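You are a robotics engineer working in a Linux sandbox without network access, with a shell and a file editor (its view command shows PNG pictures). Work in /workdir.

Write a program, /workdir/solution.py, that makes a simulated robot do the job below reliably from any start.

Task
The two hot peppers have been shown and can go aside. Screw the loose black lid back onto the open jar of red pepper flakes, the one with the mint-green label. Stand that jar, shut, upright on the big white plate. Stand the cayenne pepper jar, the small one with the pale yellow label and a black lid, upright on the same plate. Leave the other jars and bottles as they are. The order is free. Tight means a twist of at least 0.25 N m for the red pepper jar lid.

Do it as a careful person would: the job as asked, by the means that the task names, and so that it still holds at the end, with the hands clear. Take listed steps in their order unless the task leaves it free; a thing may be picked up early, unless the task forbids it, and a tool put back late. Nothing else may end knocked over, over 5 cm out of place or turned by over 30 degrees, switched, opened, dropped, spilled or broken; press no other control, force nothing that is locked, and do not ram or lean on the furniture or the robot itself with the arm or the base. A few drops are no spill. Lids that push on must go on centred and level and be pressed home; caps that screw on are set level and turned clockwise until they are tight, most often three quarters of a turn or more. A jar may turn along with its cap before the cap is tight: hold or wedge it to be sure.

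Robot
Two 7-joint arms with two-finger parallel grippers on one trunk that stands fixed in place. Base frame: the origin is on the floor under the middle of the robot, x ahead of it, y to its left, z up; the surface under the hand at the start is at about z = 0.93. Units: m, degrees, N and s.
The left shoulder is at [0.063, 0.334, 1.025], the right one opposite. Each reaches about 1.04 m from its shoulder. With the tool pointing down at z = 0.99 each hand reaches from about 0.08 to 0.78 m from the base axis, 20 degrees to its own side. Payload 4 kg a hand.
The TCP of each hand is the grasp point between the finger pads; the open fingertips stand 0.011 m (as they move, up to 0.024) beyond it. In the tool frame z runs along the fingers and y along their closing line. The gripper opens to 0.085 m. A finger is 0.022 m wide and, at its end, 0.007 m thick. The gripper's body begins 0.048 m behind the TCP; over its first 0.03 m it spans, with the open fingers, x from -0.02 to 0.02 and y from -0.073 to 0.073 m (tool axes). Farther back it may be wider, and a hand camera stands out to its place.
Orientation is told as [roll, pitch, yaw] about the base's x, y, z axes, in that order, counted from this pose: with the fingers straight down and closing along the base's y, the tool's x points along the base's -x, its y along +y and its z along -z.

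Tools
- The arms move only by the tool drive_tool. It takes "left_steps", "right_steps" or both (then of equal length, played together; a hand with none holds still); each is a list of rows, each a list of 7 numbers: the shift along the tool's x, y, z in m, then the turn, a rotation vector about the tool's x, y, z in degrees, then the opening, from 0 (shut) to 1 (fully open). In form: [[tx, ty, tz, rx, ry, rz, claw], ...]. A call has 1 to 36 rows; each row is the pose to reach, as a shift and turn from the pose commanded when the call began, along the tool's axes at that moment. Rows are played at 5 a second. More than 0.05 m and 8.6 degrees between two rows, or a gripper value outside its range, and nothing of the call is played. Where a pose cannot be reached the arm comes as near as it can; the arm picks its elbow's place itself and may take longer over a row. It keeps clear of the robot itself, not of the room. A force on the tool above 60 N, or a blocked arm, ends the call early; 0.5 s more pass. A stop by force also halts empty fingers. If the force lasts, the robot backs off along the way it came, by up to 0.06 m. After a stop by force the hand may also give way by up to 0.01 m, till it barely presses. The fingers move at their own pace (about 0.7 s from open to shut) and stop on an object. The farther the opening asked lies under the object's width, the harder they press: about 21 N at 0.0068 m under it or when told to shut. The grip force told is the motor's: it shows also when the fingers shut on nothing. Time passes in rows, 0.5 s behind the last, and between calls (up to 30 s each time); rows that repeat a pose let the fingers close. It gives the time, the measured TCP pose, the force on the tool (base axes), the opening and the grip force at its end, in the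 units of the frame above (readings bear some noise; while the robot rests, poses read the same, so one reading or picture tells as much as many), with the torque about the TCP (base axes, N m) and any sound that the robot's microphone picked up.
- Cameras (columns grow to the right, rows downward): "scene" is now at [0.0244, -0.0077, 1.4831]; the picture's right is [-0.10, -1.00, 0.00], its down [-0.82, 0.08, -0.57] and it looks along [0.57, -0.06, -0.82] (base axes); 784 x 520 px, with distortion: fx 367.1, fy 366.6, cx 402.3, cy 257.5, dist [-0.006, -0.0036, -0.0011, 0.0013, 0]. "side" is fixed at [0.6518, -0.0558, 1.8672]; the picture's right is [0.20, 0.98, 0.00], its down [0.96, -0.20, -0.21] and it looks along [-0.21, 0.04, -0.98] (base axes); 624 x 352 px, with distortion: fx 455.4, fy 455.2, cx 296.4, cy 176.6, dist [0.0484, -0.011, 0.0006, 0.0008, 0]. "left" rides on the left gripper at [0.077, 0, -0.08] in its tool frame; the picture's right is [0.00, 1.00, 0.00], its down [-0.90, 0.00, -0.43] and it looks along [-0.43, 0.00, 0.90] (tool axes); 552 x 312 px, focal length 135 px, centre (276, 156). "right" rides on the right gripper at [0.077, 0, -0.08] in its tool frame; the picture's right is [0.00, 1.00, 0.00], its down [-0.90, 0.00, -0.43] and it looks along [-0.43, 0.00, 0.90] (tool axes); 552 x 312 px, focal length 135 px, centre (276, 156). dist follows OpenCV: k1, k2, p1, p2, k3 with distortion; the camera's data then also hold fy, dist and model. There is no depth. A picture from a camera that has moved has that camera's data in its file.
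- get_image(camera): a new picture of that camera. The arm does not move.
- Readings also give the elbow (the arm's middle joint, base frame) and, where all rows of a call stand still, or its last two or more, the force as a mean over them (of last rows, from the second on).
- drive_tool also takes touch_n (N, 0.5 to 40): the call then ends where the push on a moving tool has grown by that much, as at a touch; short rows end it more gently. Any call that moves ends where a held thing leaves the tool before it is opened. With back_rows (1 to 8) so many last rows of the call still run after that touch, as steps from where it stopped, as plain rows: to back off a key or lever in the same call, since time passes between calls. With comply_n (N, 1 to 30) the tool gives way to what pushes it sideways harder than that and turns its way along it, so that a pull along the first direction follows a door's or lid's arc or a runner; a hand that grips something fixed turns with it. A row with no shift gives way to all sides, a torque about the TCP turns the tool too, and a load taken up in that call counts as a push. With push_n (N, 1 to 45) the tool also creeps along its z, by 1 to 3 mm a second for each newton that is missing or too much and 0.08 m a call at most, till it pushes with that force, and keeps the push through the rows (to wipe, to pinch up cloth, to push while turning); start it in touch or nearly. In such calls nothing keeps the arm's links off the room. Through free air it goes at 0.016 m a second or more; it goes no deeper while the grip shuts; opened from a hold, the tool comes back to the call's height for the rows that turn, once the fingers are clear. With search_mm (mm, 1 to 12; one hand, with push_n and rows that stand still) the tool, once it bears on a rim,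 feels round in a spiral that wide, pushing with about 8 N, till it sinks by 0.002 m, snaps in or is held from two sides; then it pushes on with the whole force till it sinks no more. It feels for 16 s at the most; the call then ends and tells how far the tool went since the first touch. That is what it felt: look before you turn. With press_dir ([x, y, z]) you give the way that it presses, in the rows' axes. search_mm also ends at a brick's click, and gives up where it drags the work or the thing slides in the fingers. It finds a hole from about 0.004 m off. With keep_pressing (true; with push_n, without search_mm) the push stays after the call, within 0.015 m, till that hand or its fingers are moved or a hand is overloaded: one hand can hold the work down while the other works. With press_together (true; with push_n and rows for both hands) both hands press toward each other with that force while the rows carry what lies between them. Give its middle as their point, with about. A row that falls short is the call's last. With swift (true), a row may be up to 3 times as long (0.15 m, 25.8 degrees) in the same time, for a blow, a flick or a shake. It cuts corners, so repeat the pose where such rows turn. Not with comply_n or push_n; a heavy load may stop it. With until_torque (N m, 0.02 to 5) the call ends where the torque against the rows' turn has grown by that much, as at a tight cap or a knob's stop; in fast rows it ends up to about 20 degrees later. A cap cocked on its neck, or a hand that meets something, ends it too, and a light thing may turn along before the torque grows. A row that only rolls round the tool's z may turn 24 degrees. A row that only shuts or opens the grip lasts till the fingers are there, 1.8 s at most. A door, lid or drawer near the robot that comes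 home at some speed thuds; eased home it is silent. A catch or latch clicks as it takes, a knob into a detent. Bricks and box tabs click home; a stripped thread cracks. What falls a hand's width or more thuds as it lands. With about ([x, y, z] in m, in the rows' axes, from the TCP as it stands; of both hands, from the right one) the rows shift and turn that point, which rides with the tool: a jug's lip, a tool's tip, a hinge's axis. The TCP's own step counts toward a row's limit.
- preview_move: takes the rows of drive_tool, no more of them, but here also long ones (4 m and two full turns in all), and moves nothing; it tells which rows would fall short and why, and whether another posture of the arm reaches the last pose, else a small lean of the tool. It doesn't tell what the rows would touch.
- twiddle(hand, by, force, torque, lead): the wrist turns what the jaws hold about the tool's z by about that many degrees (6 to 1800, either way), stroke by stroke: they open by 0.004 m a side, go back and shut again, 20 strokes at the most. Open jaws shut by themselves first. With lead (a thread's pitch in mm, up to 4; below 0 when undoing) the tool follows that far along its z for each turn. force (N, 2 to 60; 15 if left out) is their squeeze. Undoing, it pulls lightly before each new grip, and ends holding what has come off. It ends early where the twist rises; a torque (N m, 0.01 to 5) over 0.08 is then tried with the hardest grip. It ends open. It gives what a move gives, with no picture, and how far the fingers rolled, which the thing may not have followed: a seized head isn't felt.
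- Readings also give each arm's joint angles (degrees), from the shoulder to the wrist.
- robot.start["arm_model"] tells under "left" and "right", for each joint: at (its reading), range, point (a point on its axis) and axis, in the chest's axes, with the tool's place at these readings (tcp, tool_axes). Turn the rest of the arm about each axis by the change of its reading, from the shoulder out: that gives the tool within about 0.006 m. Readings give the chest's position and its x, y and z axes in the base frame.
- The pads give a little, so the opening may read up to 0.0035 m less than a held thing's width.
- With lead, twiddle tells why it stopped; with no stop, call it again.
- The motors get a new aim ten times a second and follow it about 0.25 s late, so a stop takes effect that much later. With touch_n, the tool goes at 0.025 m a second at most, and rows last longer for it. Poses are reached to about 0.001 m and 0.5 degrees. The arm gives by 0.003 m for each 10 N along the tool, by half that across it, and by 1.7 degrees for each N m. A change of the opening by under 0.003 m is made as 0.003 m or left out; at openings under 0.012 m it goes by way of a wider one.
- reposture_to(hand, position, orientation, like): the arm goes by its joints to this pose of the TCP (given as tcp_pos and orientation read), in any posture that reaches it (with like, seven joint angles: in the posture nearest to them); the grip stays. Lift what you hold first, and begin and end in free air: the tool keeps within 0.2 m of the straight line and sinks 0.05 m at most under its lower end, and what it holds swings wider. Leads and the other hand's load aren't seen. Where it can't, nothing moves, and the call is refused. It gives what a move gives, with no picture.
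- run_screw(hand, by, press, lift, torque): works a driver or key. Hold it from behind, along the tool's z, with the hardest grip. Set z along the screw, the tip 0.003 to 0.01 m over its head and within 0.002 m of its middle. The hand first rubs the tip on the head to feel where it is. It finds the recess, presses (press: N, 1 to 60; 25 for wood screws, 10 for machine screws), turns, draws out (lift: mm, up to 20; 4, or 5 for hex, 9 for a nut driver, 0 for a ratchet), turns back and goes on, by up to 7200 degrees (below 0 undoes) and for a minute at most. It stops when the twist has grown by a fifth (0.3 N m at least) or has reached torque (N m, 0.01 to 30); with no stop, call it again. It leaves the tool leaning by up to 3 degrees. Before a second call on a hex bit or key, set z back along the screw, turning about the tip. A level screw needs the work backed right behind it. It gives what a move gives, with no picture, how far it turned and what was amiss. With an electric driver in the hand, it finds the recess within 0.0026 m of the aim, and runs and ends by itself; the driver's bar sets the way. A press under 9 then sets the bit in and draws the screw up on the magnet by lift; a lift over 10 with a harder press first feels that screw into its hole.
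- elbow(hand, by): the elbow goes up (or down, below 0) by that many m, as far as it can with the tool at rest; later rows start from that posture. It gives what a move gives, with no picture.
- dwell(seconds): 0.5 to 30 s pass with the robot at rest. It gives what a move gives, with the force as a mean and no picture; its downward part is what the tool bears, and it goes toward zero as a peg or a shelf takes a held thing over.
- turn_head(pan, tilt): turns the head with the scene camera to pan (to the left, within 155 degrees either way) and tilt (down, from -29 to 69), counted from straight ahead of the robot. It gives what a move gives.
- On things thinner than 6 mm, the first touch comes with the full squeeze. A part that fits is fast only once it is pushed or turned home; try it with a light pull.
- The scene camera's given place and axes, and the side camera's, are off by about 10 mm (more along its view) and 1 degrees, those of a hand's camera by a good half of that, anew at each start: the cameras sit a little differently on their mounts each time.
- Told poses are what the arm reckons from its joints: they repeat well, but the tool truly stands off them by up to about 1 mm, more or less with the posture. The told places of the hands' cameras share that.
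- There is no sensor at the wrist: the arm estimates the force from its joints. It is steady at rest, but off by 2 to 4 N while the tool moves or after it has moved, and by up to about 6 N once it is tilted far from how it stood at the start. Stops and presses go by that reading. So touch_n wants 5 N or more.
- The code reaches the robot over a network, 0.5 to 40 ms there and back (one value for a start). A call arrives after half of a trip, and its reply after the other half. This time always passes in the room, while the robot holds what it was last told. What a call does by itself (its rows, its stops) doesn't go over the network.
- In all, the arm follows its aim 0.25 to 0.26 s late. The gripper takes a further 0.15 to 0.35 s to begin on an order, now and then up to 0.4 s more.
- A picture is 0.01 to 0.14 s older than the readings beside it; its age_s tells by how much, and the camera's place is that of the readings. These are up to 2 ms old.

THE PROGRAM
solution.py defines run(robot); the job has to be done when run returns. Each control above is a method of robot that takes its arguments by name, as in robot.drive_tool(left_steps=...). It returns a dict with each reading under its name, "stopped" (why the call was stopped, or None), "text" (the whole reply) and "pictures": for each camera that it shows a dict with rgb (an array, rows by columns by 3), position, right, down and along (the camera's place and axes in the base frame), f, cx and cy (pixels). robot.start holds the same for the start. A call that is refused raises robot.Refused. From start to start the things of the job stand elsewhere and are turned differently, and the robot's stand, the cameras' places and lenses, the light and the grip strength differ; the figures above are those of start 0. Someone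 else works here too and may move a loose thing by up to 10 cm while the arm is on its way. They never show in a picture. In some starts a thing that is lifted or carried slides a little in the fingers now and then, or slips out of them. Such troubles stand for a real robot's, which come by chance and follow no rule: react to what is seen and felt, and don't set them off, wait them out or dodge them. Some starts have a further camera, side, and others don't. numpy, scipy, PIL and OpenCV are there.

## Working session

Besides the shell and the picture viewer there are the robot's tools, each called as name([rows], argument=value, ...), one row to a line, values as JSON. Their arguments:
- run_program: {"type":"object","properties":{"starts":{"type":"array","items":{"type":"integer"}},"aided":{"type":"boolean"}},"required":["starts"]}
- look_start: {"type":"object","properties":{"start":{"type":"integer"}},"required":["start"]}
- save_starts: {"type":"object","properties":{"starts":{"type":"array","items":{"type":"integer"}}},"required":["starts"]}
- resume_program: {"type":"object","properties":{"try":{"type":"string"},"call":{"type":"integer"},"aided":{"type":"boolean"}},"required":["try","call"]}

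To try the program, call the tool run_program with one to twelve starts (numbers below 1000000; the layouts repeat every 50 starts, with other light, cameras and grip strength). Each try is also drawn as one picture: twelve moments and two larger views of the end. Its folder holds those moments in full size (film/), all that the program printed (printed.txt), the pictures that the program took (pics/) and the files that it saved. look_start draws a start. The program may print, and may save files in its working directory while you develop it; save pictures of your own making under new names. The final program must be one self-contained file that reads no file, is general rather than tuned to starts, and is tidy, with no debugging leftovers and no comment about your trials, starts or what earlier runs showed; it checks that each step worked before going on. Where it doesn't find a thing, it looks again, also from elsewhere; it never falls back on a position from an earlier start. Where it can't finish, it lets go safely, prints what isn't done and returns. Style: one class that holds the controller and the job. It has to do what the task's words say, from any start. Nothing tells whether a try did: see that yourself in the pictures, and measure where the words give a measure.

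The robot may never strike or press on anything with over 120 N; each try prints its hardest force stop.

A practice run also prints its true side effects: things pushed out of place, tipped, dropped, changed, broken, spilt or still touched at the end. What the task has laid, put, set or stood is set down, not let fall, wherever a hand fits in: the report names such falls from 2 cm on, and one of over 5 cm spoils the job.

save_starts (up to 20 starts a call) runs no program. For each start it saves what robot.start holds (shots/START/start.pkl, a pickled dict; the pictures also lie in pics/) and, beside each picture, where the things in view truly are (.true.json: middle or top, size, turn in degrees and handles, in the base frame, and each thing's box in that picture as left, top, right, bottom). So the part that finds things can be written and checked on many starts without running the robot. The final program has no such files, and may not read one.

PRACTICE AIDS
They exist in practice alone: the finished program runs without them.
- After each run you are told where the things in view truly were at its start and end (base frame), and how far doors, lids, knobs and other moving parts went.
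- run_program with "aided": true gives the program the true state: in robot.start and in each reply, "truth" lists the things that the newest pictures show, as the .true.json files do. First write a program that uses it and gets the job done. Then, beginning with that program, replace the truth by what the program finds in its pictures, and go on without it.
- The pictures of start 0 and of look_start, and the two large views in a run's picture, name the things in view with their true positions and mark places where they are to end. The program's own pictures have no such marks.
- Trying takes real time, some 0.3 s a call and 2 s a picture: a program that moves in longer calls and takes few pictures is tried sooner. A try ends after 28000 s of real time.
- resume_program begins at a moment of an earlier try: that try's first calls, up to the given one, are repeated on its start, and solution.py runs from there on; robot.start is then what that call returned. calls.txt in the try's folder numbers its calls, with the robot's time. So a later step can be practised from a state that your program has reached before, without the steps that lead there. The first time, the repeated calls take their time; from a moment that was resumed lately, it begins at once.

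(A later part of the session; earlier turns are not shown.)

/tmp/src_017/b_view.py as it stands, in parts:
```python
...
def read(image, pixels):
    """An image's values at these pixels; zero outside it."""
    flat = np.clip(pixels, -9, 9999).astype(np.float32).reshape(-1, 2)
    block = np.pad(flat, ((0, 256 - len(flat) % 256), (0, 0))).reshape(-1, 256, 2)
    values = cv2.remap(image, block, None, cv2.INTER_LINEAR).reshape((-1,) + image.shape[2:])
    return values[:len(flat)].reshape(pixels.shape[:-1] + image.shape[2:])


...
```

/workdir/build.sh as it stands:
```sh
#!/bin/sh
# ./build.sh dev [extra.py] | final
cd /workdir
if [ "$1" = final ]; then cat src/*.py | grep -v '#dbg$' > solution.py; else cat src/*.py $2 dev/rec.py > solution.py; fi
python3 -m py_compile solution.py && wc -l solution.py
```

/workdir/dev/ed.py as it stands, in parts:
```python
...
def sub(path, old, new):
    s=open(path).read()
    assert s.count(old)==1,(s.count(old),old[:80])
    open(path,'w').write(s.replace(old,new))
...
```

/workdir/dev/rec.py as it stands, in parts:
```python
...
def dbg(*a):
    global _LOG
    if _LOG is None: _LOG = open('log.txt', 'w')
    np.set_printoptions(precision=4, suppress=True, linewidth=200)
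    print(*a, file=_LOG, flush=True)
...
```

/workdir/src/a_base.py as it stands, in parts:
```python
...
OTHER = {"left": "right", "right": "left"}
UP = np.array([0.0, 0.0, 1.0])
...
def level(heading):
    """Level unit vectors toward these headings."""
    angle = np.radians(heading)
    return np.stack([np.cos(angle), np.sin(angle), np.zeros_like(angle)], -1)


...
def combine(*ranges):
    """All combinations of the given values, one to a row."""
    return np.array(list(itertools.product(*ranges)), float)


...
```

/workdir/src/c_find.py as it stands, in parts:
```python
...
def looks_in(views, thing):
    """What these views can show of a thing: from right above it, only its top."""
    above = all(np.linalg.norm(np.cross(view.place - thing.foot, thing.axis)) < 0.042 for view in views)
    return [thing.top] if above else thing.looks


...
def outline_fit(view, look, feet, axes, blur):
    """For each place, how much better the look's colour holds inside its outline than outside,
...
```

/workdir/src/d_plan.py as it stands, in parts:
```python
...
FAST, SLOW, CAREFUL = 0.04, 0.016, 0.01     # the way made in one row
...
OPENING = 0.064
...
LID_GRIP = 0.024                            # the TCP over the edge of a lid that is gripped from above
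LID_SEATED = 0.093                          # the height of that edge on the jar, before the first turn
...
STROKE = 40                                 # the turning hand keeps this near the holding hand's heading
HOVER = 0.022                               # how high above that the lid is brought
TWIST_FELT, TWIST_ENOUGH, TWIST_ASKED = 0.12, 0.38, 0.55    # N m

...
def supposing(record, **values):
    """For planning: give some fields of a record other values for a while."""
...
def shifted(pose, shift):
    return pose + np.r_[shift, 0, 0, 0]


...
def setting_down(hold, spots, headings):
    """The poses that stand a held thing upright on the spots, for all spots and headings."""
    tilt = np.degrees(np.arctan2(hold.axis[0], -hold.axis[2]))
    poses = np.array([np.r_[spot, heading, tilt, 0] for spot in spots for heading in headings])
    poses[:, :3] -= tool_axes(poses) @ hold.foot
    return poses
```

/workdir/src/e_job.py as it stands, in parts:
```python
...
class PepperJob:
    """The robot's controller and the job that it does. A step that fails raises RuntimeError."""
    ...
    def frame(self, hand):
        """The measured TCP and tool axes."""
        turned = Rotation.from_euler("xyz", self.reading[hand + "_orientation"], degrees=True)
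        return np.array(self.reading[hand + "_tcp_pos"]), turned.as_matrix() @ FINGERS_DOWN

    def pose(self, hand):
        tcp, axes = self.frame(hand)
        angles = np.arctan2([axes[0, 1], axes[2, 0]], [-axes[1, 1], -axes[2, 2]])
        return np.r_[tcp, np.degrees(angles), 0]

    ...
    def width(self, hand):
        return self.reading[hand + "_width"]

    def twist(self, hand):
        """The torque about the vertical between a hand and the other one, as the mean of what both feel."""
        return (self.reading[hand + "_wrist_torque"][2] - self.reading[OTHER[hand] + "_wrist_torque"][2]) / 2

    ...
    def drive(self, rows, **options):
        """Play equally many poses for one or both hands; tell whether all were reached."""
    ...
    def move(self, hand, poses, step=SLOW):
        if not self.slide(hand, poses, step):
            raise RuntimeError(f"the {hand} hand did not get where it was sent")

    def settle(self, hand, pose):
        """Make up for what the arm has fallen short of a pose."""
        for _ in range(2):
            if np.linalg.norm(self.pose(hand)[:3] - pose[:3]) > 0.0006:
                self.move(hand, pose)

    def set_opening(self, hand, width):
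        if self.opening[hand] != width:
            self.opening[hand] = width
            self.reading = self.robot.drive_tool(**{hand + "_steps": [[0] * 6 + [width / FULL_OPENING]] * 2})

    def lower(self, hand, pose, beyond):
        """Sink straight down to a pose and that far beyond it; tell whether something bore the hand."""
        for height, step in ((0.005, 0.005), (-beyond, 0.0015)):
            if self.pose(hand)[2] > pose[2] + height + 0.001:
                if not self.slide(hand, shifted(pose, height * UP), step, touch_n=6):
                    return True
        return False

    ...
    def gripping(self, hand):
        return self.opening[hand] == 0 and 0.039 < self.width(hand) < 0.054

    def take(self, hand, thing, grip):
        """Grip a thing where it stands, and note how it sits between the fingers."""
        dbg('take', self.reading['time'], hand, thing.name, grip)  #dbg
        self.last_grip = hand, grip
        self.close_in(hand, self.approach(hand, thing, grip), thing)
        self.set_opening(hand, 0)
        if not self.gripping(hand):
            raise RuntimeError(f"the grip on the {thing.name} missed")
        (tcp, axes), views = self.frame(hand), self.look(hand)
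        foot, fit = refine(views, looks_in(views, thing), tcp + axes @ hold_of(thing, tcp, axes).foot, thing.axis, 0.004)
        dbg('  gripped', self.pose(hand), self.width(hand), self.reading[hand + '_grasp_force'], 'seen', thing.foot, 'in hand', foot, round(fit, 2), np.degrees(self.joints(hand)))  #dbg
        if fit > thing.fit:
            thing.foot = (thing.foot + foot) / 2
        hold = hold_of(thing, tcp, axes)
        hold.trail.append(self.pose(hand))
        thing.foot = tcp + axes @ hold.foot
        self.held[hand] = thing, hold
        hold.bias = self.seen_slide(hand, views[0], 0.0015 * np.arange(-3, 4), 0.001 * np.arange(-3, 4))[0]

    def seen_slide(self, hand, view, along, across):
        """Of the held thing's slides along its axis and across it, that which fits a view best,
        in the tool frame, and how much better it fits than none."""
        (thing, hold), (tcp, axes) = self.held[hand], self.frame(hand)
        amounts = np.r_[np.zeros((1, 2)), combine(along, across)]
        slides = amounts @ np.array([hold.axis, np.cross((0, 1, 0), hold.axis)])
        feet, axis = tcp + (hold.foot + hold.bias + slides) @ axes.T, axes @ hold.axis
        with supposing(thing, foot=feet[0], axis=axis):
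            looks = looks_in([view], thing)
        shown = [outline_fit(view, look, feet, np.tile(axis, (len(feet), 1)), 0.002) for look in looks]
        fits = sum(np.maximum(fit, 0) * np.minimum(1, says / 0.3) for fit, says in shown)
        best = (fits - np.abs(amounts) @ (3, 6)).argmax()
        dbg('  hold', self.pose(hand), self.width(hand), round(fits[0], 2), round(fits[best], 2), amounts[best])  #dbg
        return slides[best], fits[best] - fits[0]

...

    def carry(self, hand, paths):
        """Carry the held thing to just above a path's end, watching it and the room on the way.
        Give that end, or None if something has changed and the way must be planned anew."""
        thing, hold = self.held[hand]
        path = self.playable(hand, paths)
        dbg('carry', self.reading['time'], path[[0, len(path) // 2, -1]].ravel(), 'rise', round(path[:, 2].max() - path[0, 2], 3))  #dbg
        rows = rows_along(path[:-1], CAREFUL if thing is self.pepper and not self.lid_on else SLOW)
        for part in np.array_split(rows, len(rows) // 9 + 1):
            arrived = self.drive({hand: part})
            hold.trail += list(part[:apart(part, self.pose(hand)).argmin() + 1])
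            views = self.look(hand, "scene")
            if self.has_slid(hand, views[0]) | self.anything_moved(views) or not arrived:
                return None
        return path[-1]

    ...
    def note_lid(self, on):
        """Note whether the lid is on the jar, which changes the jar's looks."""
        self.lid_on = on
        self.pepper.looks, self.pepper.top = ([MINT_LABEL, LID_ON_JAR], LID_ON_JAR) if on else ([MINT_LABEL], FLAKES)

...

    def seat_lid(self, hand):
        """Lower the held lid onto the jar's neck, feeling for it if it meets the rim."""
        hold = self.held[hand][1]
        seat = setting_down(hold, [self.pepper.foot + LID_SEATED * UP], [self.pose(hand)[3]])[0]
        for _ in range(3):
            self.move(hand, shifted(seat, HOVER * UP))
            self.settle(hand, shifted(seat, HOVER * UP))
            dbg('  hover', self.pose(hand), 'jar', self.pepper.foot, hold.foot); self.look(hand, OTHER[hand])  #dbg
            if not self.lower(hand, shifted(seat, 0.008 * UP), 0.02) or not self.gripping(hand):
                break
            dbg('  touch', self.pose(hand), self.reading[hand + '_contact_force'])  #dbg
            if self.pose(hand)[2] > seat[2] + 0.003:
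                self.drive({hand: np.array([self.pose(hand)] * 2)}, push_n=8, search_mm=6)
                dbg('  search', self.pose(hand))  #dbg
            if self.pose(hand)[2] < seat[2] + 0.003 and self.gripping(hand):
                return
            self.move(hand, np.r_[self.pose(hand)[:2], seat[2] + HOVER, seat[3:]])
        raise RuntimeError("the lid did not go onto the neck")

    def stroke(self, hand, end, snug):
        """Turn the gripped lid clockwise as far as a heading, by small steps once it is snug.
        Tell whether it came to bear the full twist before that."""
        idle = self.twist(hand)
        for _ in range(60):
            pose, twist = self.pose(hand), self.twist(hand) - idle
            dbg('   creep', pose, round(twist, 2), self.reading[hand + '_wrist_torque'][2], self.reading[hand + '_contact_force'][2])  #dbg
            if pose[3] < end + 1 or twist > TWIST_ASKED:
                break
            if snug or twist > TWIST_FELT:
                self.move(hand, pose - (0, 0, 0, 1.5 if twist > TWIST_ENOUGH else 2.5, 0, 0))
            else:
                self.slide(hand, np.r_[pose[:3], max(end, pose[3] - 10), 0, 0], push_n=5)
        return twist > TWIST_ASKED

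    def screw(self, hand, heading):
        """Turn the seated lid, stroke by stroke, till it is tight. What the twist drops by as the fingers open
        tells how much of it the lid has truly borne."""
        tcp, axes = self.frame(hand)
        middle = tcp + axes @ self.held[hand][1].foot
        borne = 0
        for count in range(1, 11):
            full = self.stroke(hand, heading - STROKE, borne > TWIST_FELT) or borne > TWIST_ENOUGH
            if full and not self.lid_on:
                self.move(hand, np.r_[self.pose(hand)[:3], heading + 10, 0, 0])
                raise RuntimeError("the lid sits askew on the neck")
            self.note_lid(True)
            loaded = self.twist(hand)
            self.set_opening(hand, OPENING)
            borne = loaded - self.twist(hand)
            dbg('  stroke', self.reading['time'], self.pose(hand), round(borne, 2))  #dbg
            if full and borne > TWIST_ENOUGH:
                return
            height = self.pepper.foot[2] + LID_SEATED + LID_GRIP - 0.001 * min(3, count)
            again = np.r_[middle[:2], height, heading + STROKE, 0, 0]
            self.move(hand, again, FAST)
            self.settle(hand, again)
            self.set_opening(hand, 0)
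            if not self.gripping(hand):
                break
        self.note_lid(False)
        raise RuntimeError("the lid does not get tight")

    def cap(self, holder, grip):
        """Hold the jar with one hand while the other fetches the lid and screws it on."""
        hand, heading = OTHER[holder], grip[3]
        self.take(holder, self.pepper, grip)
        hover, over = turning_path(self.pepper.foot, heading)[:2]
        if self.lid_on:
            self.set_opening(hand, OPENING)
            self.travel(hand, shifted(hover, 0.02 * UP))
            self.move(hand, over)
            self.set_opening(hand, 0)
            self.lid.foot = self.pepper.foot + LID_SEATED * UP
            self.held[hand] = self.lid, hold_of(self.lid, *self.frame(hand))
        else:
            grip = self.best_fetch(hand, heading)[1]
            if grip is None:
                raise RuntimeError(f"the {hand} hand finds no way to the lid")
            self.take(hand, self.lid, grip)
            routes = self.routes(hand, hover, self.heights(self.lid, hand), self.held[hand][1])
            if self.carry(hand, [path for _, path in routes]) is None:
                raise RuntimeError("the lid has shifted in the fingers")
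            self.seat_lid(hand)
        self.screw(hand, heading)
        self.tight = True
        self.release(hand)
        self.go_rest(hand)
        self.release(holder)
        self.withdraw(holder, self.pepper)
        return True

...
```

```bash
cd /workdir; cat dev/ed.py; python3 - <<'EOF'
import sys;sys.path.insert(0,'dev')
from ed import *
sub(E,'''        hold.bias = self.seen_slide(hand, views[0], 0.0015''','''        hold.bias = self.seen_slide(hand, views, 0.0015''')
s=open(E).read()
a=s.index('    def seen_slide(');b=s.index('    def carry(')
s=s[:a]+'''    def seen_slide(self, hand, views, along, across):
        """Of the held thing's slides along its axis and across it, that which fits the views best,
        in the tool frame, and how much better it fits than none."""
        (thing, hold), (tcp, axes) = self.held[hand], self.frame(hand)
        amounts = np.r_[np.zeros((1, 2)), combine(along, across)]
        slides = amounts @ np.array([hold.axis, np.cross((0, 1, 0), hold.axis)])
        fits, axis = np.zeros(len(slides)), axes @ hold.axis
        for view in views:
            feet = tcp + (hold.foot + hold.bias * (view.camera == hand) + slides) @ axes.T
            with supposing(thing, foot=feet[0], axis=axis):
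                for look in looks_in([view], thing):
                    fit, says = outline_fit(view, look, feet, np.tile(axis, (len(feet), 1)), 0.002)
                    fits += np.maximum(fit, 0) * np.minimum(1, says / 0.3)
        best = (fits - np.abs(amounts) @ (3, 6)).argmax()
        dbg('  hold', self.pose(hand), self.width(hand), round(fits[0], 2), round(fits[best], 2), amounts[best])  #dbg
        return slides[best], fits[best] - fits[0]

    def has_slid(self, hand, views):
        """Tell whether the held thing sits otherwise than it did, and note how it sits now.
        A jar only sinks; the lid may go either way, and only the hand's own view tells it from the fingers."""
        thing, hold = self.held[hand]
        if not self.gripping(hand):
            raise RuntimeError(f"the {thing.name} slipped out of the fingers")
        views, upward, needed = (views[:1], 7, 0.36) if thing is self.lid else (views, 2, 0.3)
        slide, gain = self.seen_slide(hand, views, 0.002 * np.arange(-14, upward), 0.002 * np.arange(-8, 9))
        if gain < needed or np.linalg.norm(slide) < 0.005:
            return False
        hold.foot = hold.foot + slide
        dbg('slid', slide, round(gain, 2))  #dbg
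        return True

'''+s[b:]
s=s.replace("self.has_slid(hand, views[0])","self.has_slid(hand, views)")
a=s.index('    def seat_lid(');b=s.index('    def stroke(')
s=s[:a]+'''    def caught(self, hand):
        """Tell whether the thread of the gripped lid has caught: then a light pull reaches the other hand."""
        idle = self.reading[OTHER[hand] + "_contact_force"][2]
        dbg('  pull0', self.pose(hand)[2], self.pose(OTHER[hand])[2], self.reading[hand + '_contact_force'], self.reading[OTHER[hand] + '_contact_force'])  #dbg
        self.slide(hand, shifted(self.pose(hand), PULL * UP), 0.002)
        felt = self.reading[OTHER[hand] + "_contact_force"][2] - idle
        dbg('  pull', round(felt, 1), self.pose(hand)[2], self.pose(OTHER[hand])[2], self.reading[hand + '_contact_force'], self.reading[OTHER[hand] + '_contact_force'])  #dbg
        self.slide(hand, shifted(self.pose(hand), -PULL * UP), 0.002)
        return felt > 3

    def seat_lid(self, hand, seat, doubtful):
        """Lower the held lid onto the jar's neck, feeling for that if it meets the rim or in case of doubt."""
        self.move(hand, shifted(seat, HOVER * UP))
        self.settle(hand, shifted(seat, HOVER * UP))
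        dbg('  hover', self.pose(hand), 'jar', self.pepper.foot, self.held[hand][1].foot); self.look(hand, OTHER[hand])  #dbg
        if not self.lower(hand, shifted(seat, 0.008 * UP), 0.022) or not self.gripping(hand):
            raise RuntimeError("the lid did not meet the jar")
        dbg('  touch', self.pose(hand), self.reading[hand + '_contact_force'])  #dbg
        if doubtful or self.pose(hand)[2] > seat[2] + 0.003:
            self.drive({hand: np.array([self.pose(hand)] * 2)}, push_n=8, search_mm=6)
            dbg('  search', self.pose(hand))  #dbg
        return self.pose(hand)[2] < seat[2] + 0.003 and self.gripping(hand)

    def start_thread(self, hand, heading):
        """Seat the held lid and give it a first stroke, over again till it turns freely and has caught."""
        seat = setting_down(self.held[hand][1], [self.pepper.foot + LID_SEATED * UP], [heading + STROKE - 10])[0]
        self.note_lid(False)
        for count in range(3):
            if self.seat_lid(hand, seat, count > 0):
                if not self.stroke(hand, heading - STROKE, False) and self.caught(hand):
                    self.note_lid(True)
                    return
                self.move(hand, np.r_[self.pose(hand)[:3], heading + STROKE, 0, 0])
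            self.move(hand, np.r_[self.pose(hand)[:2], seat[2] + HOVER, seat[3:]])
        raise RuntimeError("the lid did not go onto the neck")

'''+s[b:]
a=s.index('    def screw(');b=s.index('    def cap(')
s=s[:a]+'''    def screw(self, hand, heading):
        """Turn the lid on, stroke by stroke, till it is tight. What the twist drops by as the fingers open
        tells how much of it the lid has truly borne."""
        tcp, axes = self.frame(hand)
        middle = tcp + axes @ self.held[hand][1].foot
        borne = 0
        self.set_opening(hand, OPENING)
        for count in range(1, 10):
            height = self.pepper.foot[2] + LID_SEATED + LID_GRIP - 0.001 * min(3, count)
            again = np.r_[middle[:2], height, heading + STROKE, 0, 0]
            self.move(hand, again, FAST)
            self.settle(hand, again)
            self.set_opening(hand, 0)
            if not self.gripping(hand):
                break
            full = self.stroke(hand, heading - STROKE, borne > TWIST_FELT) or borne > TWIST_ENOUGH
            loaded = self.twist(hand)
            self.set_opening(hand, OPENING)
            borne = loaded - self.twist(hand)
            dbg('  stroke', self.reading['time'], self.pose(hand), round(borne, 2))  #dbg
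            if full and borne > TWIST_ENOUGH:
                self.set_opening(hand, 0)
                if self.caught(hand):
                    return
                break
        self.note_lid(False)
        raise RuntimeError("the lid does not get tight")

'''+s[b:]
s=s.replace('''                raise RuntimeError("the lid has shifted in the fingers")
            self.seat_lid(hand)
''','''                raise RuntimeError("the lid has shifted in the fingers")
        if not (self.lid_on and self.caught(hand)):
            self.start_thread(hand, heading)
''')
open(E,'w').write(s)
sub(D,'''TWIST_FELT, TWIST''','''PULL = 0.006                                # how far the hand rises to try the thread
TWIST_FELT, TWIST''')
EOF
cat > dev/inject2.py <<'EOF'

# ======== practice-only: seat the lid badly on purpose (start 31xxx: 4 mm off & believed seated)
import os as _os
_MODE = int(_os.path.basename(_os.getcwd()).split('start')[-1]) // 1000 - 30
_seat = PepperJob.seat_lid
_N = []
def _bad(self, hand, seat, doubtful):
    _N.append(1)
    if _MODE in (1, 2) and len(_N) == 1:
        off = (0.003 if _MODE == 1 else 0.005) * level(seat[3] + 40.0 * _MODE)
        dbg('INJECT bad seat', off)
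        return _seat(self, hand, shifted(seat, off + 0.0095 * UP), False)
    return _seat(self, hand, seat, doubtful)
PepperJob.seat_lid = _bad
EOF
./build.sh dev dev/inject2.py
```

```text
A,B,C,D,E='src/a_base.py','src/b_view.py','src/c_find.py','src/d_plan.py','src/e_job.py'
def sub(path, old, new):
    s=open(path).read()
    assert s.count(old)==1,(s.count(old),old[:80])
    open(path,'w').write(s.replace(old,new))
def span(path,a,b,new):
    """replace from the start of a up to (not including) b"""
    s=open(path).read()
    assert s.count(a)==1,(s.count(a),a)
    i=s.index(a);j=s.index(b,i+1)
    open(path,'w').write(s[:i]+new+s[j:])
1770 solution.py
```

run_program(starts=[26002,31005,32011,31016,24003], aided=true)

```text
start 26002: the program ran to its end; ended at 635 s after 591 calls; force stops 0; side effects: red pepper tipped; picture: runs/026_start26002/film.png
truly, at the start (base frame, m): red pepper jar middle [0.667, 0.052, 0.982], turned -128.0 degrees; dinner plate middle [0.406, -0.098, 0.942], turned 83.0 degrees; cayenne pepper jar middle [0.629, -0.072, 0.982], turned 66.0 degrees; red pepper jar lid middle [0.55, 0.13, 0.938], turned -90.0 degrees; cayenne pepper jar lid middle [0.629, -0.072, 1.029], turned 66.0 degrees; butter block middle [0.751, 0.209, 0.986], turned -91.0 degrees; seasoned salt jar cap middle [0.657, -0.165, 0.998], turned -88.0 degrees; butter block middle [0.749, 0.208, 0.949], turned -89.0 degrees; white wine vinegar bottle cap middle [0.791, 0.059, 1.188], turned -85.0 degrees; tallow jar lid middle [0.797, 0.136, 1.045], turned -77.0 degrees; white wine vinegar bottle middle [0.791, 0.059, 1.062], turned -85.0 degrees; balsamic vinegar bottle cap middle [0.786, -0.005, 1.187], turned -93.0 degrees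; tallow jar middle [0.797, 0.136, 0.989], turned -77.0 degrees; seasoned salt jar middle [0.657, -0.165, 0.965], turned -88.0 degrees; balsamic vinegar bottle middle [0.786, -0.005, 1.062], turned -93.0 degrees; stone ground mustard bottle cap middle [0.726, -0.24, 1.086], turned -92.0 degrees
truly, at the end (base frame, m): red pepper jar middle [0.64, 0.227, 0.97], turned -115.0 degrees; dinner plate middle [0.406, -0.098, 0.942], turned 83.0 degrees; cayenne pepper jar middle [0.387, -0.133, 0.988], turned 62.0 degrees
truly, parts that move: grinder head turns from 0 (shut) to 360 (open) degrees: -0 at the start, -0 to -0 on the way, -0 at the end
Trouble: the lid did not go onto the neck
Trouble: the lid does not get tight
Trouble: the left hand did not get where it was sent
Not done: screwing the lid onto the red pepper jar
Not done: standing the red pepper jar on the plate

start 31005: the program ran to its end; ended at 1546 s after 1237 calls; force stops 0; side effects: none; picture: runs/026_start31005/film.png
truly, at the start (base frame, m): red pepper jar middle [0.635, 0.245, 0.982], turned -98.0 degrees; dinner plate middle [0.345, -0.332, 0.942], turned -94.0 degrees; cayenne pepper jar middle [0.686, 0.006, 0.982], turned 117.0 degrees; seasoned salt jar cap middle [0.657, -0.165, 0.998], turned -88.0 degrees; seasoned salt jar middle [0.657, -0.165, 0.965], turned -88.0 degrees; cayenne pepper jar lid middle [0.686, 0.006, 1.029], turned 117.0 degrees; stone ground mustard bottle cap middle [0.726, -0.24, 1.086], turned -92.0 degrees; dijon mustard bottle cap middle [0.728, -0.166, 1.045], turned -89.0 degrees; cajun seasoning jar lid middle [0.728, -0.101, 1.027], turned -90.0 degrees; red pepper jar lid middle [0.55, 0.13, 0.938], turned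 -90.0 degrees; dijon mustard bottle middle [0.728, -0.166, 0.991], turned -89.0 degrees; stone ground mustard bottle middle [0.726, -0.24, 1.011], turned -92.0 degrees; cajun seasoning jar middle [0.728, -0.101, 0.98], turned -90.0 degrees
truly, at the end (base frame, m): red pepper jar middle [0.325, -0.366, 0.988], turned -159.0 degrees; dinner plate middle [0.345, -0.332, 0.942], turned -94.0 degrees; cayenne pepper jar middle [0.367, -0.303, 0.988], turned 56.0 degrees; red pepper jar lid middle [0.325, -0.366, 1.035], turned 34.0 degrees; cayenne pepper jar lid middle [0.367, -0.303, 1.035], turned 56.0 degrees
truly, parts that move: grinder head turns from 0 (shut) to 360 (open) degrees: -0 at the start, -0 to -0 on the way, -0 at the end
Trouble: the lid did not go onto the neck
Trouble: the lid did not go onto the neck
Trouble: the lid did not go onto the neck
Trouble: the lid did not go onto the neck
Trouble: the lid did not go onto the neck
Trouble: the lid did not go onto the neck
Trouble: the lid does not get tight
Trouble: the left hand did not get where it was sent

start 32011: the program ran to its end; ended at 1153 s after 926 calls; force stops 0; side effects: none; picture: runs/026_start32011/film.png
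truly, at the start (base frame, m): red pepper jar middle [0.709, 0.1, 0.982], turned 21.0 degrees; dinner plate middle [0.369, -0.217, 0.942], turned 65.0 degrees; cayenne pepper jar middle [0.7, 0.349, 0.982], turned 28.0 degrees; seasoned salt jar cap middle [0.657, -0.115, 0.998], turned -88.0 degrees; red pepper jar lid middle [0.55, 0.18, 0.938], turned -90.0 degrees; seasoned salt jar middle [0.657, -0.115, 0.965], turned -88.0 degrees; dijon mustard bottle cap middle [0.728, -0.116, 1.045], turned -89.0 degrees; stone ground mustard bottle cap middle [0.726, -0.19, 1.086], turned -92.0 degrees; cajun seasoning jar lid middle [0.728, -0.051, 1.027], turned -90.0 degrees; dijon mustard bottle middle [0.728, -0.116, 0.991], turned -89.0 degrees; stone ground mustard bottle middle [0.726, -0.19, 1.011], turned -92.0 degrees; cajun seasoning jar middle [0.728, -0.051, 0.98], turned -90.0 degrees; curry powder jar lid middle [0.735, -0.255, 1.036], turned -92.0 degrees; cayenne pepper jar lid middle [0.7, 0.349, 1.029], turned 28.0 degrees; curry powder jar middle [0.735, -0.255, 0.985], turned -92.0 degrees; balsamic vinegar bottle cap middle [0.786, 0.045, 1.187], turned -93.0 degrees
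truly, at the end (base frame, m): red pepper jar middle [0.35, -0.252, 0.988], turned 4.0 degrees; dinner plate middle [0.369, -0.217, 0.942], turned 65.0 degrees; cayenne pepper jar middle [0.389, -0.186, 0.988], turned 12.0 degrees; red pepper jar lid middle [0.35, -0.252, 1.035], turned -14.0 degrees
truly, parts that move: grinder head turns from 0 (shut) to 360 (open) degrees: -0 at the start, -0 to -0 on the way, -0 at the end
Trouble: the lid did not go onto the neck
Trouble: the lid did not go onto the neck
Trouble: the lid did not go onto the neck
Trouble: the lid did not go onto the neck
Trouble: the lid did not go onto the neck

start 31016: the program ran to its end; ended at 477 s after 407 calls; force stops 0; side effects: none; picture: runs/026_start31016/film.png
truly, at the start (base frame, m): red pepper jar middle [0.643, -0.047, 0.982], turned -165.0 degrees; dinner plate middle [0.399, -0.212, 0.942], turned -177.0 degrees; cayenne pepper jar middle [0.604, 0.165, 0.982], turned 137.0 degrees; cayenne pepper jar lid middle [0.604, 0.165, 1.029], turned 137.0 degrees; red pepper jar lid middle [0.55, 0.08, 0.938], turned -90.0 degrees; butter block middle [0.751, 0.159, 0.986], turned -91.0 degrees; seasoned salt jar cap middle [0.657, -0.215, 0.998], turned -88.0 degrees; butter block middle [0.749, 0.158, 0.949], turned -89.0 degrees; tallow jar lid middle [0.797, 0.086, 1.045], turned -77.0 degrees; white wine vinegar bottle cap middle [0.791, 0.009, 1.188], turned -85.0 degrees; seasoned salt jar middle [0.657, -0.215, 0.965], turned -88.0 degrees; tallow jar middle [0.797, 0.086, 0.989], turned -77.0 degrees; cajun seasoning jar lid middle [0.728, -0.151, 1.027], turned -90.0 degrees; white wine vinegar bottle middle [0.791, 0.009, 1.062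], turned -85.0 degrees; dijon mustard bottle cap middle [0.728, -0.216, 1.045], turned -89.0 degrees; stone ground mustard bottle cap middle [0.726, -0.29, 1.086], turned -92.0 degrees
truly, at the end (base frame, m): red pepper jar middle [0.379, -0.247, 0.988], turned -156.0 degrees; dinner plate middle [0.399, -0.212, 0.942], turned -177.0 degrees; cayenne pepper jar middle [0.419, -0.18, 0.988], turned 136.0 degrees; red pepper jar lid middle [0.379, -0.247, 1.035], turned 4.0 degrees
truly, parts that move: grinder head turns from 0 (shut) to 360 (open) degrees: -0 at the start, -0 to -0 on the way, -0 at the end

start 24003: the program ran to its end; ended at 351 s after 325 calls; force stops 0; side effects: none; picture: runs/026_start24003/film.png
truly, at the start (base frame, m): red pepper jar middle [0.692, 0.066, 0.982], turned 108.0 degrees; dinner plate middle [0.462, -0.277, 0.942], turned 177.0 degrees; cayenne pepper jar middle [0.671, 0.359, 0.982], turned -156.0 degrees; red pepper jar lid middle [0.55, 0.18, 0.938], turned -90.0 degrees; seasoned salt jar cap middle [0.657, -0.115, 0.998], turned -88.0 degrees; cayenne pepper jar lid middle [0.671, 0.359, 1.029], turned -156.0 degrees; seasoned salt jar middle [0.657, -0.115, 0.965], turned -88.0 degrees; dijon mustard bottle cap middle [0.728, -0.116, 1.045], turned -89.0 degrees; cajun seasoning jar lid middle [0.728, -0.051, 1.027], turned -90.0 degrees; stone ground mustard bottle cap middle [0.726, -0.19, 1.086], turned -92.0 degrees; dijon mustard bottle middle [0.728, -0.116, 0.991], turned -89.0 degrees; cajun seasoning jar middle [0.728, -0.051, 0.98], turned -90.0 degrees; stone ground mustard bottle middle [0.726, -0.19, 1.011], turned -92.0 degrees; butter block middle [0.751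, 0.259, 0.986], turned -91.0 degrees; white wine vinegar bottle cap middle [0.791, 0.109, 1.188], turned -85.0 degrees; curry powder jar lid middle [0.735, -0.255, 1.036], turned -92.0 degrees
truly, at the end (base frame, m): red pepper jar middle [0.462, -0.315, 0.988], turned 107.0 degrees; dinner plate middle [0.462, -0.277, 0.942], turned 177.0 degrees; cayenne pepper jar middle [0.462, -0.238, 0.988], turned 167.0 degrees; red pepper jar lid middle [0.462, -0.315, 1.035], turned 30.0 degrees; cayenne pepper jar lid middle [0.462, -0.238, 1.035], turned 167.0 degrees
truly, parts that move: grinder head turns from 0 (shut) to 360 (open) degrees: -0 at the start, -0 to -0 on the way, -0 at the end
```

```bash
cd /workdir; for s in 31005 32011 31016 24003 26002; do echo == $s; grep -E "INJECT|TROUBLE|  pull|  touch|  search|  stroke|  hover" runs/026_start$s/log.txt | cut -c1-135 | head -22; done
```

```text
== 31005
INJECT bad seat [0.0017 0.0025 0.    ]
  hover [ 0.6365  0.2459  1.078  15.301   0.2     0.    ] jar [0.635  0.2439 0.93  ] [ 0.0004 -0.      0.0235]
  touch [ 0.6361  0.2463  1.0565 14.8003 -0.1     0.    ] [-0.3, -0.8, 2.0]
  pull0 1.0562 0.986 [-0.7, -2.4, 4.6] [-2.7, -0.6, -2.2]
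  pull 0.1 1.0595 0.9861 [-1.1, -1.6, 0.3] [-2.8, -1.2, -2.1]
  hover [ 0.6351  0.2434  1.0682 14.6998 -0.1     0.    ] jar [0.635  0.2439 0.93  ] [ 0.0004 -0.      0.0235]
  touch [ 0.6339  0.2443  1.0467 15.3    -0.      0.    ] [0.0, -0.4, 0.9]
  search [ 0.6315  0.2441  1.0467 15.193   1.      0.    ]
  pull0 1.046 0.9862 [7.2, 0.2, 3.7] [-7.8, -2.0, -0.7]
  pull 0.2 1.0472 0.987 [7.0, 0.0, -3.0] [-8.2, -1.9, -0.5]
  hover [ 0.6353  0.2427  1.0683 15.2005  0.1     0.    ] jar [0.635  0.2439 0.93  ] [ 0.0004 -0.      0.0235]
  touch [ 0.6339  0.2442  1.0565 14.8002  0.1     0.    ] [0.2, -0.8, 2.0]
  search [ 0.6323  0.244   1.047  14.8995  0.3     0.    ]
  pull0 1.046 0.9859 [1.6, -0.7, 3.9] [-1.9, -0.8, -1.9]
  pull 1.9 1.0473 0.9876 [1.0, 0.3, -3.2] [-3.0, -1.5, 0.0]
TROUBLE 182.9 the lid did not go onto the neck
  hover [ 0.6341  0.2432  1.0684 15.0002 -0.1     0.    ] jar [0.6344 0.2441 0.93  ] [ 0.0002 -0.      0.024 ]
  touch [ 0.6345  0.2443  1.0564 14.9965 -0.5     0.    ] [0.5, -1.4, 1.3]
  search [ 0.6334  0.2439  1.0465 15.101  -0.2     0.    ]
  pull0 1.046 0.9852 [0.7, 1.4, 5.2] [-3.2, -1.3, -1.1]
  pull 0.8 1.0463 0.9861 [0.7, 1.4, -3.0] [-2.8, -3.0, -0.3]
  hover [ 0.6343  0.2439  1.0686 15.1007 -0.1     0.    ] jar [0.6344 0.2441 0.93  ] [ 0.0002 -0.      0.024 ]
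== 32011
INJECT bad seat [-0.005  -0.0004  0.    ]
  hover [  0.5741   0.0777   1.0783 105.4      0.       0.    ] jar [0.5794 0.0779 0.93  ] [-0.0001  0.      0.0237]
  touch [  0.5744   0.078    1.0566 104.9014  -0.2      0.    ] [-0.1, 0.0, 1.6]
  pull0 1.0565 0.9853 [0.3, 1.0, 4.6] [3.7, -7.1, 0.8]
  pull 0.0 1.059 0.9853 [-0.9, -0.4, -1.1] [3.6, -6.5, 0.8]
  hover [  0.5791   0.0776   1.0689 105.       0.1      0.    ] jar [0.5794 0.0779 0.93  ] [-0.0001  0.      0.0237]
  touch [  0.58     0.0787   1.0566 105.       0.       0.    ] [0.4, -0.7, 0.4]
  search [  0.5813   0.0779   1.0471 105.1016   0.3      0.    ]
  pull0 1.0465 0.9853 [0.1, 0.2, 3.2] [3.8, -5.8, -1.2]
  pull 1.4 1.0472 0.9859 [1.7, 0.0, -2.9] [3.1, -7.1, 0.2]
  hover [  0.5798   0.0781   1.069  105.1995   0.3      0.    ] jar [0.5794 0.0779 0.93  ] [-0.0001  0.      0.0237]
  touch [  0.5797   0.0782   1.0565 104.7005  -0.1      0.    ] [-0.5, 0.6, 0.6]
  search [  0.5817   0.0783   1.0471 104.601    0.2      0.    ]
  pull0 1.0463 0.9851 [0.8, -0.5, 5.0] [5.2, -5.5, -1.4]
  pull 2.4 1.0473 0.986 [2.0, -0.2, -3.0] [4.0, -5.6, 1.0]
TROUBLE 245.1 the lid did not go onto the neck
  hover [  0.5797   0.0787   1.068  105.2003   0.1      0.    ] jar [0.5795 0.0782 0.93  ] [-0.0001  0.      0.0239]
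  touch [  0.5796   0.0787   1.0568 104.6003  -0.1      0.    ] [0.5, 0.7, 1.3]
  search [  0.5802   0.0778   1.0473 104.8979   0.2      0.    ]
  pull0 1.0464 0.9853 [0.9, -0.8, 4.1] [6.4, -5.6, -0.8]
  pull 2.4 1.0474 0.9863 [2.1, -0.8, -4.5] [4.1, -5.4, 1.6]
  hover [  0.5796   0.0788   1.0691 105.0986  -0.2      0.    ] jar [0.5795 0.0782 0.93  ] [-0.0001  0.      0.0239]
== 31016
INJECT bad seat [-0.0025  0.0017  0.    ]
  hover [  0.502   -0.0236   1.0789 104.9997   0.2      0.    ] jar [ 0.505  -0.0256  0.93  ] [-0.0004 -0.      0.0243]
  touch [  0.5031  -0.024    1.0567 105.0951   0.7      0.    ] [-0.1, -0.8, 1.6]
  pull0 1.0568 0.9903 [1.8, -0.4, 4.2] [-3.7, -2.0, -1.8]
  pull -0.9 1.0592 0.9904 [0.2, -1.6, -1.9] [-1.2, -1.0, -2.7]
  hover [  0.5047  -0.0254   1.069  105.       0.4      0.    ] jar [ 0.505  -0.0256  0.93  ] [-0.0004 -0.      0.0243]
  touch [  0.505   -0.0258   1.0568 105.0007   0.4      0.    ] [-0.5, 0.1, 2.1]
  search [  0.504   -0.0243   1.0473 105.       0.       0.    ]
  pull0 1.0465 0.9903 [1.2, -2.0, 3.3] [-0.6, -1.3, -2.7]
  pull 0.5 1.0473 0.9913 [2.3, -1.0, -3.3] [-2.1, 0.1, -2.2]
  hover [  0.5048  -0.0257   1.0693 104.6007   0.2      0.    ] jar [ 0.505  -0.0256  0.93  ] [-0.0004 -0.      0.0243]
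  touch [  0.5052  -0.0252   1.0568 105.001    0.6      0.    ] [-0.1, -1.7, 1.2]
  search [  0.5036  -0.0231   1.0473 105.       0.1      0.    ]
  pull0 1.0465 0.9904 [2.0, -1.4, 3.7] [-1.9, 0.3, -4.2]
  pull 3.6 1.0475 0.9912 [2.1, -1.3, -2.9] [-3.5, 0.1, -0.6]
  stroke 329.0 [ 0.5047 -0.0241  1.0454 34.8    -0.1     0.    ] 0.1
  stroke 345.2 [ 0.5045 -0.024   1.0443 34.8     0.      0.    ] 0.02
  stroke 364.8 [ 0.5046 -0.0229  1.0442 73.7    -0.1     0.    ] 0.59
  pull0 1.0444 0.9903 [0.1, -0.6, 0.1] [-1.1, -0.2, -2.5]
  pull 4.3 1.0456 0.9915 [3.6, -0.4, -5.7] [-3.5, -0.4, 1.8]
== 24003
  hover [ 0.5554  0.0024  1.0689 14.7005 -0.1     0.    ] jar [0.5554 0.0022 0.93  ] [-0.0001 -0.      0.0235]
  touch [ 0.5552  0.0024  1.0565 15.2    -0.      0.    ] [-0.5, 3.1, 3.9]
  search [ 0.5542  0.003   1.0471 15.1997  0.2     0.    ]
  pull0 1.0463 0.9847 [-0.9, 4.1, 6.0] [-1.7, 0.3, 1.5]
  pull 3.2 1.0493 0.9878 [0.6, 2.8, -4.5] [-1.4, 0.4, 4.7]
  stroke 195.2 [  0.5543   0.0024   1.0445 -55.5979  -0.3      0.    ] 0.1
  stroke 215.2 [  0.5543   0.0032   1.0443 -55.2      0.       0.    ] -0.01
  stroke 228.7 [  0.5543   0.0029   1.0445 -17.6      0.1      0.    ] 0.76
  pull0 1.0446 0.9847 [-0.2, 1.9, 1.3] [-2.5, -0.4, -0.3]
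  pull 4.0 1.0477 0.988 [1.3, 2.3, -5.8] [-3.1, -0.7, 3.7]
== 26002
  hover [ 0.6043  0.2495  1.0697 14.999   0.6     0.    ] jar [0.6042 0.2496 0.93  ] [-0.0001  0.      0.0246]
  touch [ 0.6041  0.2493  1.0578 14.9     0.      0.    ] [-0.7, 0.4, 0.3]
  search [ 0.6011  0.249   1.0483 15.      0.7     0.    ]
  pull0 1.0474 0.9854 [1.3, 1.7, 5.5] [-2.7, -2.0, -3.7]
  pull 2.7 1.0482 0.986 [1.4, 2.4, -2.4] [-1.8, -1.6, -1.0]
  hover [ 0.6038  0.2493  1.0697 15.3995  0.3     0.    ] jar [0.6042 0.2496 0.93  ] [-0.0001  0.      0.0246]
  touch [ 0.6047  0.2502  1.058  14.8995  0.3     0.    ] [-0.3, -0.3, -0.1]
  search [ 0.6016  0.2486  1.0483 15.001   0.6     0.    ]
  pull0 1.0474 0.9854 [-0.8, 2.9, 4.1] [-1.6, -1.6, -3.5]
  pull 0.6 1.0477 0.9857 [0.2, 2.1, -3.0] [-2.3, -2.0, -2.9]
  hover [ 0.6041  0.2499  1.0697 14.6995  0.3     0.    ] jar [0.6042 0.2496 0.93  ] [-0.0001  0.      0.0246]
  touch [ 0.6042  0.2493  1.0578 15.1     0.2     0.    ] [-0.4, -1.3, 0.0]
  search [ 0.6008  0.2488  1.0483 15.0988  0.7     0.    ]
  pull0 1.0475 0.9852 [0.1, 1.2, 3.2] [-1.5, -0.1, -2.8]
  pull 1.1 1.0482 0.9859 [1.8, 1.4, -3.6] [-2.9, -0.5, -1.7]
TROUBLE 242.1 the lid did not go onto the neck
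  hover [ 0.6043  0.2493  1.0693 15.     -0.      0.    ] jar [0.6034 0.2489 0.93  ] [-0.0004 -0.      0.0244]
  touch [ 0.6035  0.2491  1.0575 14.9     0.      0.    ] [-0.4, 0.3, -1.0]
  search [ 0.6006  0.2497  1.048  14.8993  0.4     0.    ]
  pull0 1.0471 0.9851 [0.3, 0.3, 5.3] [-1.3, 0.8, -4.5]
  pull 3.1 1.0487 0.9865 [0.5, 1.5, -4.2] [-1.9, -0.2, -1.4]
  stroke 354.7 [  0.6017   0.25     1.0454 -54.6     -0.1      0.    ] 0.09
```

```bash
cd /workdir; grep -n "" runs/026_start26002/log.txt | sed -n '/TROUBLE.*tight/,$p' | grep -vE "rehearse|every row|confirm (plate|cay)|  hold|option" | cut -c1-200 | head -60
```

```text
424:TROUBLE 410.1 the lid does not get tight
425:   ! call 387 414.6 ['stopped in row 18 (left hand): the held thing left the tool; the commanded pose is now the measured one']
426:TROUBLE 414.6 the left hand did not get where it was sent
429:      TRUE 397 red pepper jar ([0.64, 0.227, 0.97], 68) -115.0
431:  confirm red pepper jar ['scene', 'left', 'right'] [0.6164 0.2359 0.93  ] 0.09 -0.03
432:  locate red pepper jar [0.7087 0.2276 0.954 ] [-0.9945  0.1045  0.    ] 0.36
434:  confirm lid ['scene', 'left', 'right'] [0.6244 0.2103 0.93  ] 0.15 0.1
435:  locate lid [0.7125 0.3073 0.93  ] [0. 0. 1.] 0.47
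436:      TRUE 414 red pepper jar lid ([0.681, 0.212, 0.988], 68) 85.0
437:  locate plate [ 0.4055 -0.0977  0.93  ] [0. 0. 1.] 0.74
438:  locate red pepper jar [0.5817 0.2421 0.954 ] [1. 0. 0.] 0.46
439:  locate cayenne jar [ 0.6277 -0.0723  0.93  ] [0. 0. 1.] 0.6
440:  locate lid [ 0.6162 -0.1965  0.93  ] [0. 0. 1.] 0.34
441:survey 476.0 {'left': [4.1, 6.8, -16.7, -0.2, 0.1, 0.3], 'right': [3.5, 2.0, 8.9, -0.5, -0.1, 0.7], 'scene': [4.1, -4.8, 4.6, -0.0, -0.6, 0.1]}
443:  confirm red pepper jar ['scene', 'left', 'right'] [0.5887 0.2551 0.954 ] 0.41 0.25
444:  locate red pepper jar [0.6856 0.2548 0.954 ] [-0.9877  0.1564  0.    ] 0.47
446:serve 476.0 cayenne jar
453:take 476.0 left cayenne jar [  0.6277  -0.0723   0.99   -67.5     60.       0.    ]
457:  confirm red pepper jar ['left', 'scene'] [0.5853 0.2411 0.954 ] 0.36 0.26
460:      TRUE 462 cayenne pepper jar ([0.63, -0.072, 0.982], 0) 67.0
461:      TRUE 462 cayenne pepper jar lid ([0.63, -0.072, 1.029], 0) 67.0
462:  gripped [  0.6292  -0.0701   0.9898 -67.5266  60.1002   0.    ] 0.0475 23.3 seen [ 0.6291 -0.0699  0.93  ] in hand [ 0.6297 -0.0699  0.93  ] 0.47 [  4.3  40.2 -21.8  94.1 -82.5  29.4 121.1]
465:carry 502.1 [  0.6292  -0.0701   0.9898 -67.5266  60.1002   0.       0.3876  -0.1009   1.0083 -71.2633  60.1002   0.       0.386   -0.1316   0.9963 -75.      60.1002   0.    ] rise 0.037
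466:      TRUE 465 cayenne pepper jar ([0.58, -0.079, 1.01], 0) 69.0
467:      TRUE 465 cayenne pepper jar lid ([0.58, -0.079, 1.057], 0) 69.0
468:      TRUE 466 cayenne pepper jar ([0.58, -0.079, 1.011], 0) 69.0
469:      TRUE 466 cayenne pepper jar lid ([0.58, -0.079, 1.058], 0) 69.0
471:slid [-0.0077  0.      0.0067] 1.03
473:  confirm red pepper jar ['left', 'scene'] [0.579  0.2461 0.954 ] 0.0 0.0
474:  locate red pepper jar [0.6369 0.1731 0.954 ] [-0.8387  0.5446  0.    ] 0.01
476:carry 505.6 [  0.5789  -0.0758   1.0266 -68.2266  60.1002   0.       0.4222  -0.1027   1.0183 -71.6133  60.1002   0.       0.3855  -0.1297   1.0063 -75.      60.1002   0.    ] rise 0.01
477:      TRUE 469 cayenne pepper jar ([0.555, -0.083, 1.022], 0) 69.0
478:      TRUE 469 cayenne pepper jar lid ([0.555, -0.083, 1.069], 0) 69.0
479:      TRUE 470 cayenne pepper jar lid ([0.556, -0.083, 1.069], 0) 69.0
482:  confirm red pepper jar ['left', 'scene'] [0.5687 0.2291 0.954 ] 0.0 0.0
483:  locate red pepper jar [0.4472 0.2126 0.93  ] [0. 0. 1.] 0.01
484:      TRUE 472 cayenne pepper jar ([0.465, -0.1, 1.014], 0) 67.0
485:      TRUE 472 cayenne pepper jar lid ([0.465, -0.1, 1.061], 0) 67.0
486:      TRUE 473 cayenne pepper jar ([0.465, -0.1, 1.013], 0) 67.0
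489:  confirm red pepper jar ['left', 'scene'] [0.5687 0.2291 0.954 ] 0.0 0.0
490:  locate red pepper jar [0.4431 0.2137 0.93  ] [0. 0. 1.] 0.0
491:      TRUE 475 cayenne pepper jar ([0.386, -0.134, 1.003], 0) 63.0
492:      TRUE 475 cayenne pepper jar lid ([0.386, -0.134, 1.05], 0) 63.0
495:  confirm red pepper jar ['left', 'scene'] [0.5687 0.2291 0.954 ] 0.0 0.0
496:  locate red pepper jar [0.6576 0.1913 0.954 ] [0.5446 0.8387 0.    ] 0.21
497:   ! call 478 517.0 ["stopped in row 9 (left hand): the force on the tool changed by as much as was asked; the commanded pose now lies on the row's line, as far along as the tool got"]
498:  down 517.0 True [  0.386   -0.1299   1.0037 -75.2397  60.2003   0.    ] [  0.3855  -0.1297   1.0063 -75.      60.1002   0.    ]
500:      TRUE 483 cayenne pepper jar ([0.387, -0.133, 0.988], 0) 62.0
501:      TRUE 483 cayenne pepper jar lid ([0.387, -0.133, 1.035], 0) 62.0
505:  confirm red pepper jar ['scene', 'left', 'right'] [0.5887 0.2551 0.954 ] 0.35 0.23
506:  locate red pepper jar [0.7087 0.2276 0.954 ] [-0.9945  0.1045  0.    ] 0.36
508:  locate plate [ 0.4057 -0.0977  0.93  ] [0. 0. 1.] 0.73
509:  locate red pepper jar [0.6732 0.2101 0.954 ] [-0.9135  0.4067  0.    ] 0.46
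510:  locate cayenne jar [ 0.3866 -0.1325  0.9365] [0. 0. 1.] 0.64
511:  locate lid [ 0.6945 -0.1286  0.93  ] [0. 0. 1.] 0.28
512:survey 571.1 {'left': [4.1, 6.8, -16.7, -0.2, 0.1, 0.3], 'right': [3.5, 2.0, 8.9, -0.5, -0.1, 0.7], 'scene': [4.1, -4.8, 4.6, -0.0, -0.6, 0.1]}
514:  confirm red pepper jar ['scene', 'left', 'right'] [0.6732 0.2045 0.954 ] 0.35 0.26
516:  locate plate [ 0.4053 -0.0973  0.93  ] [0. 0. 1.] 0.73
517:  locate red pepper jar [0.6732 0.2101 0.954 ] [-0.9135  0.4067  0.    ] 0.45
518:  locate cayenne jar [ 0.3866 -0.1327  0.9365] [0. 0. 1.] 0.65
```

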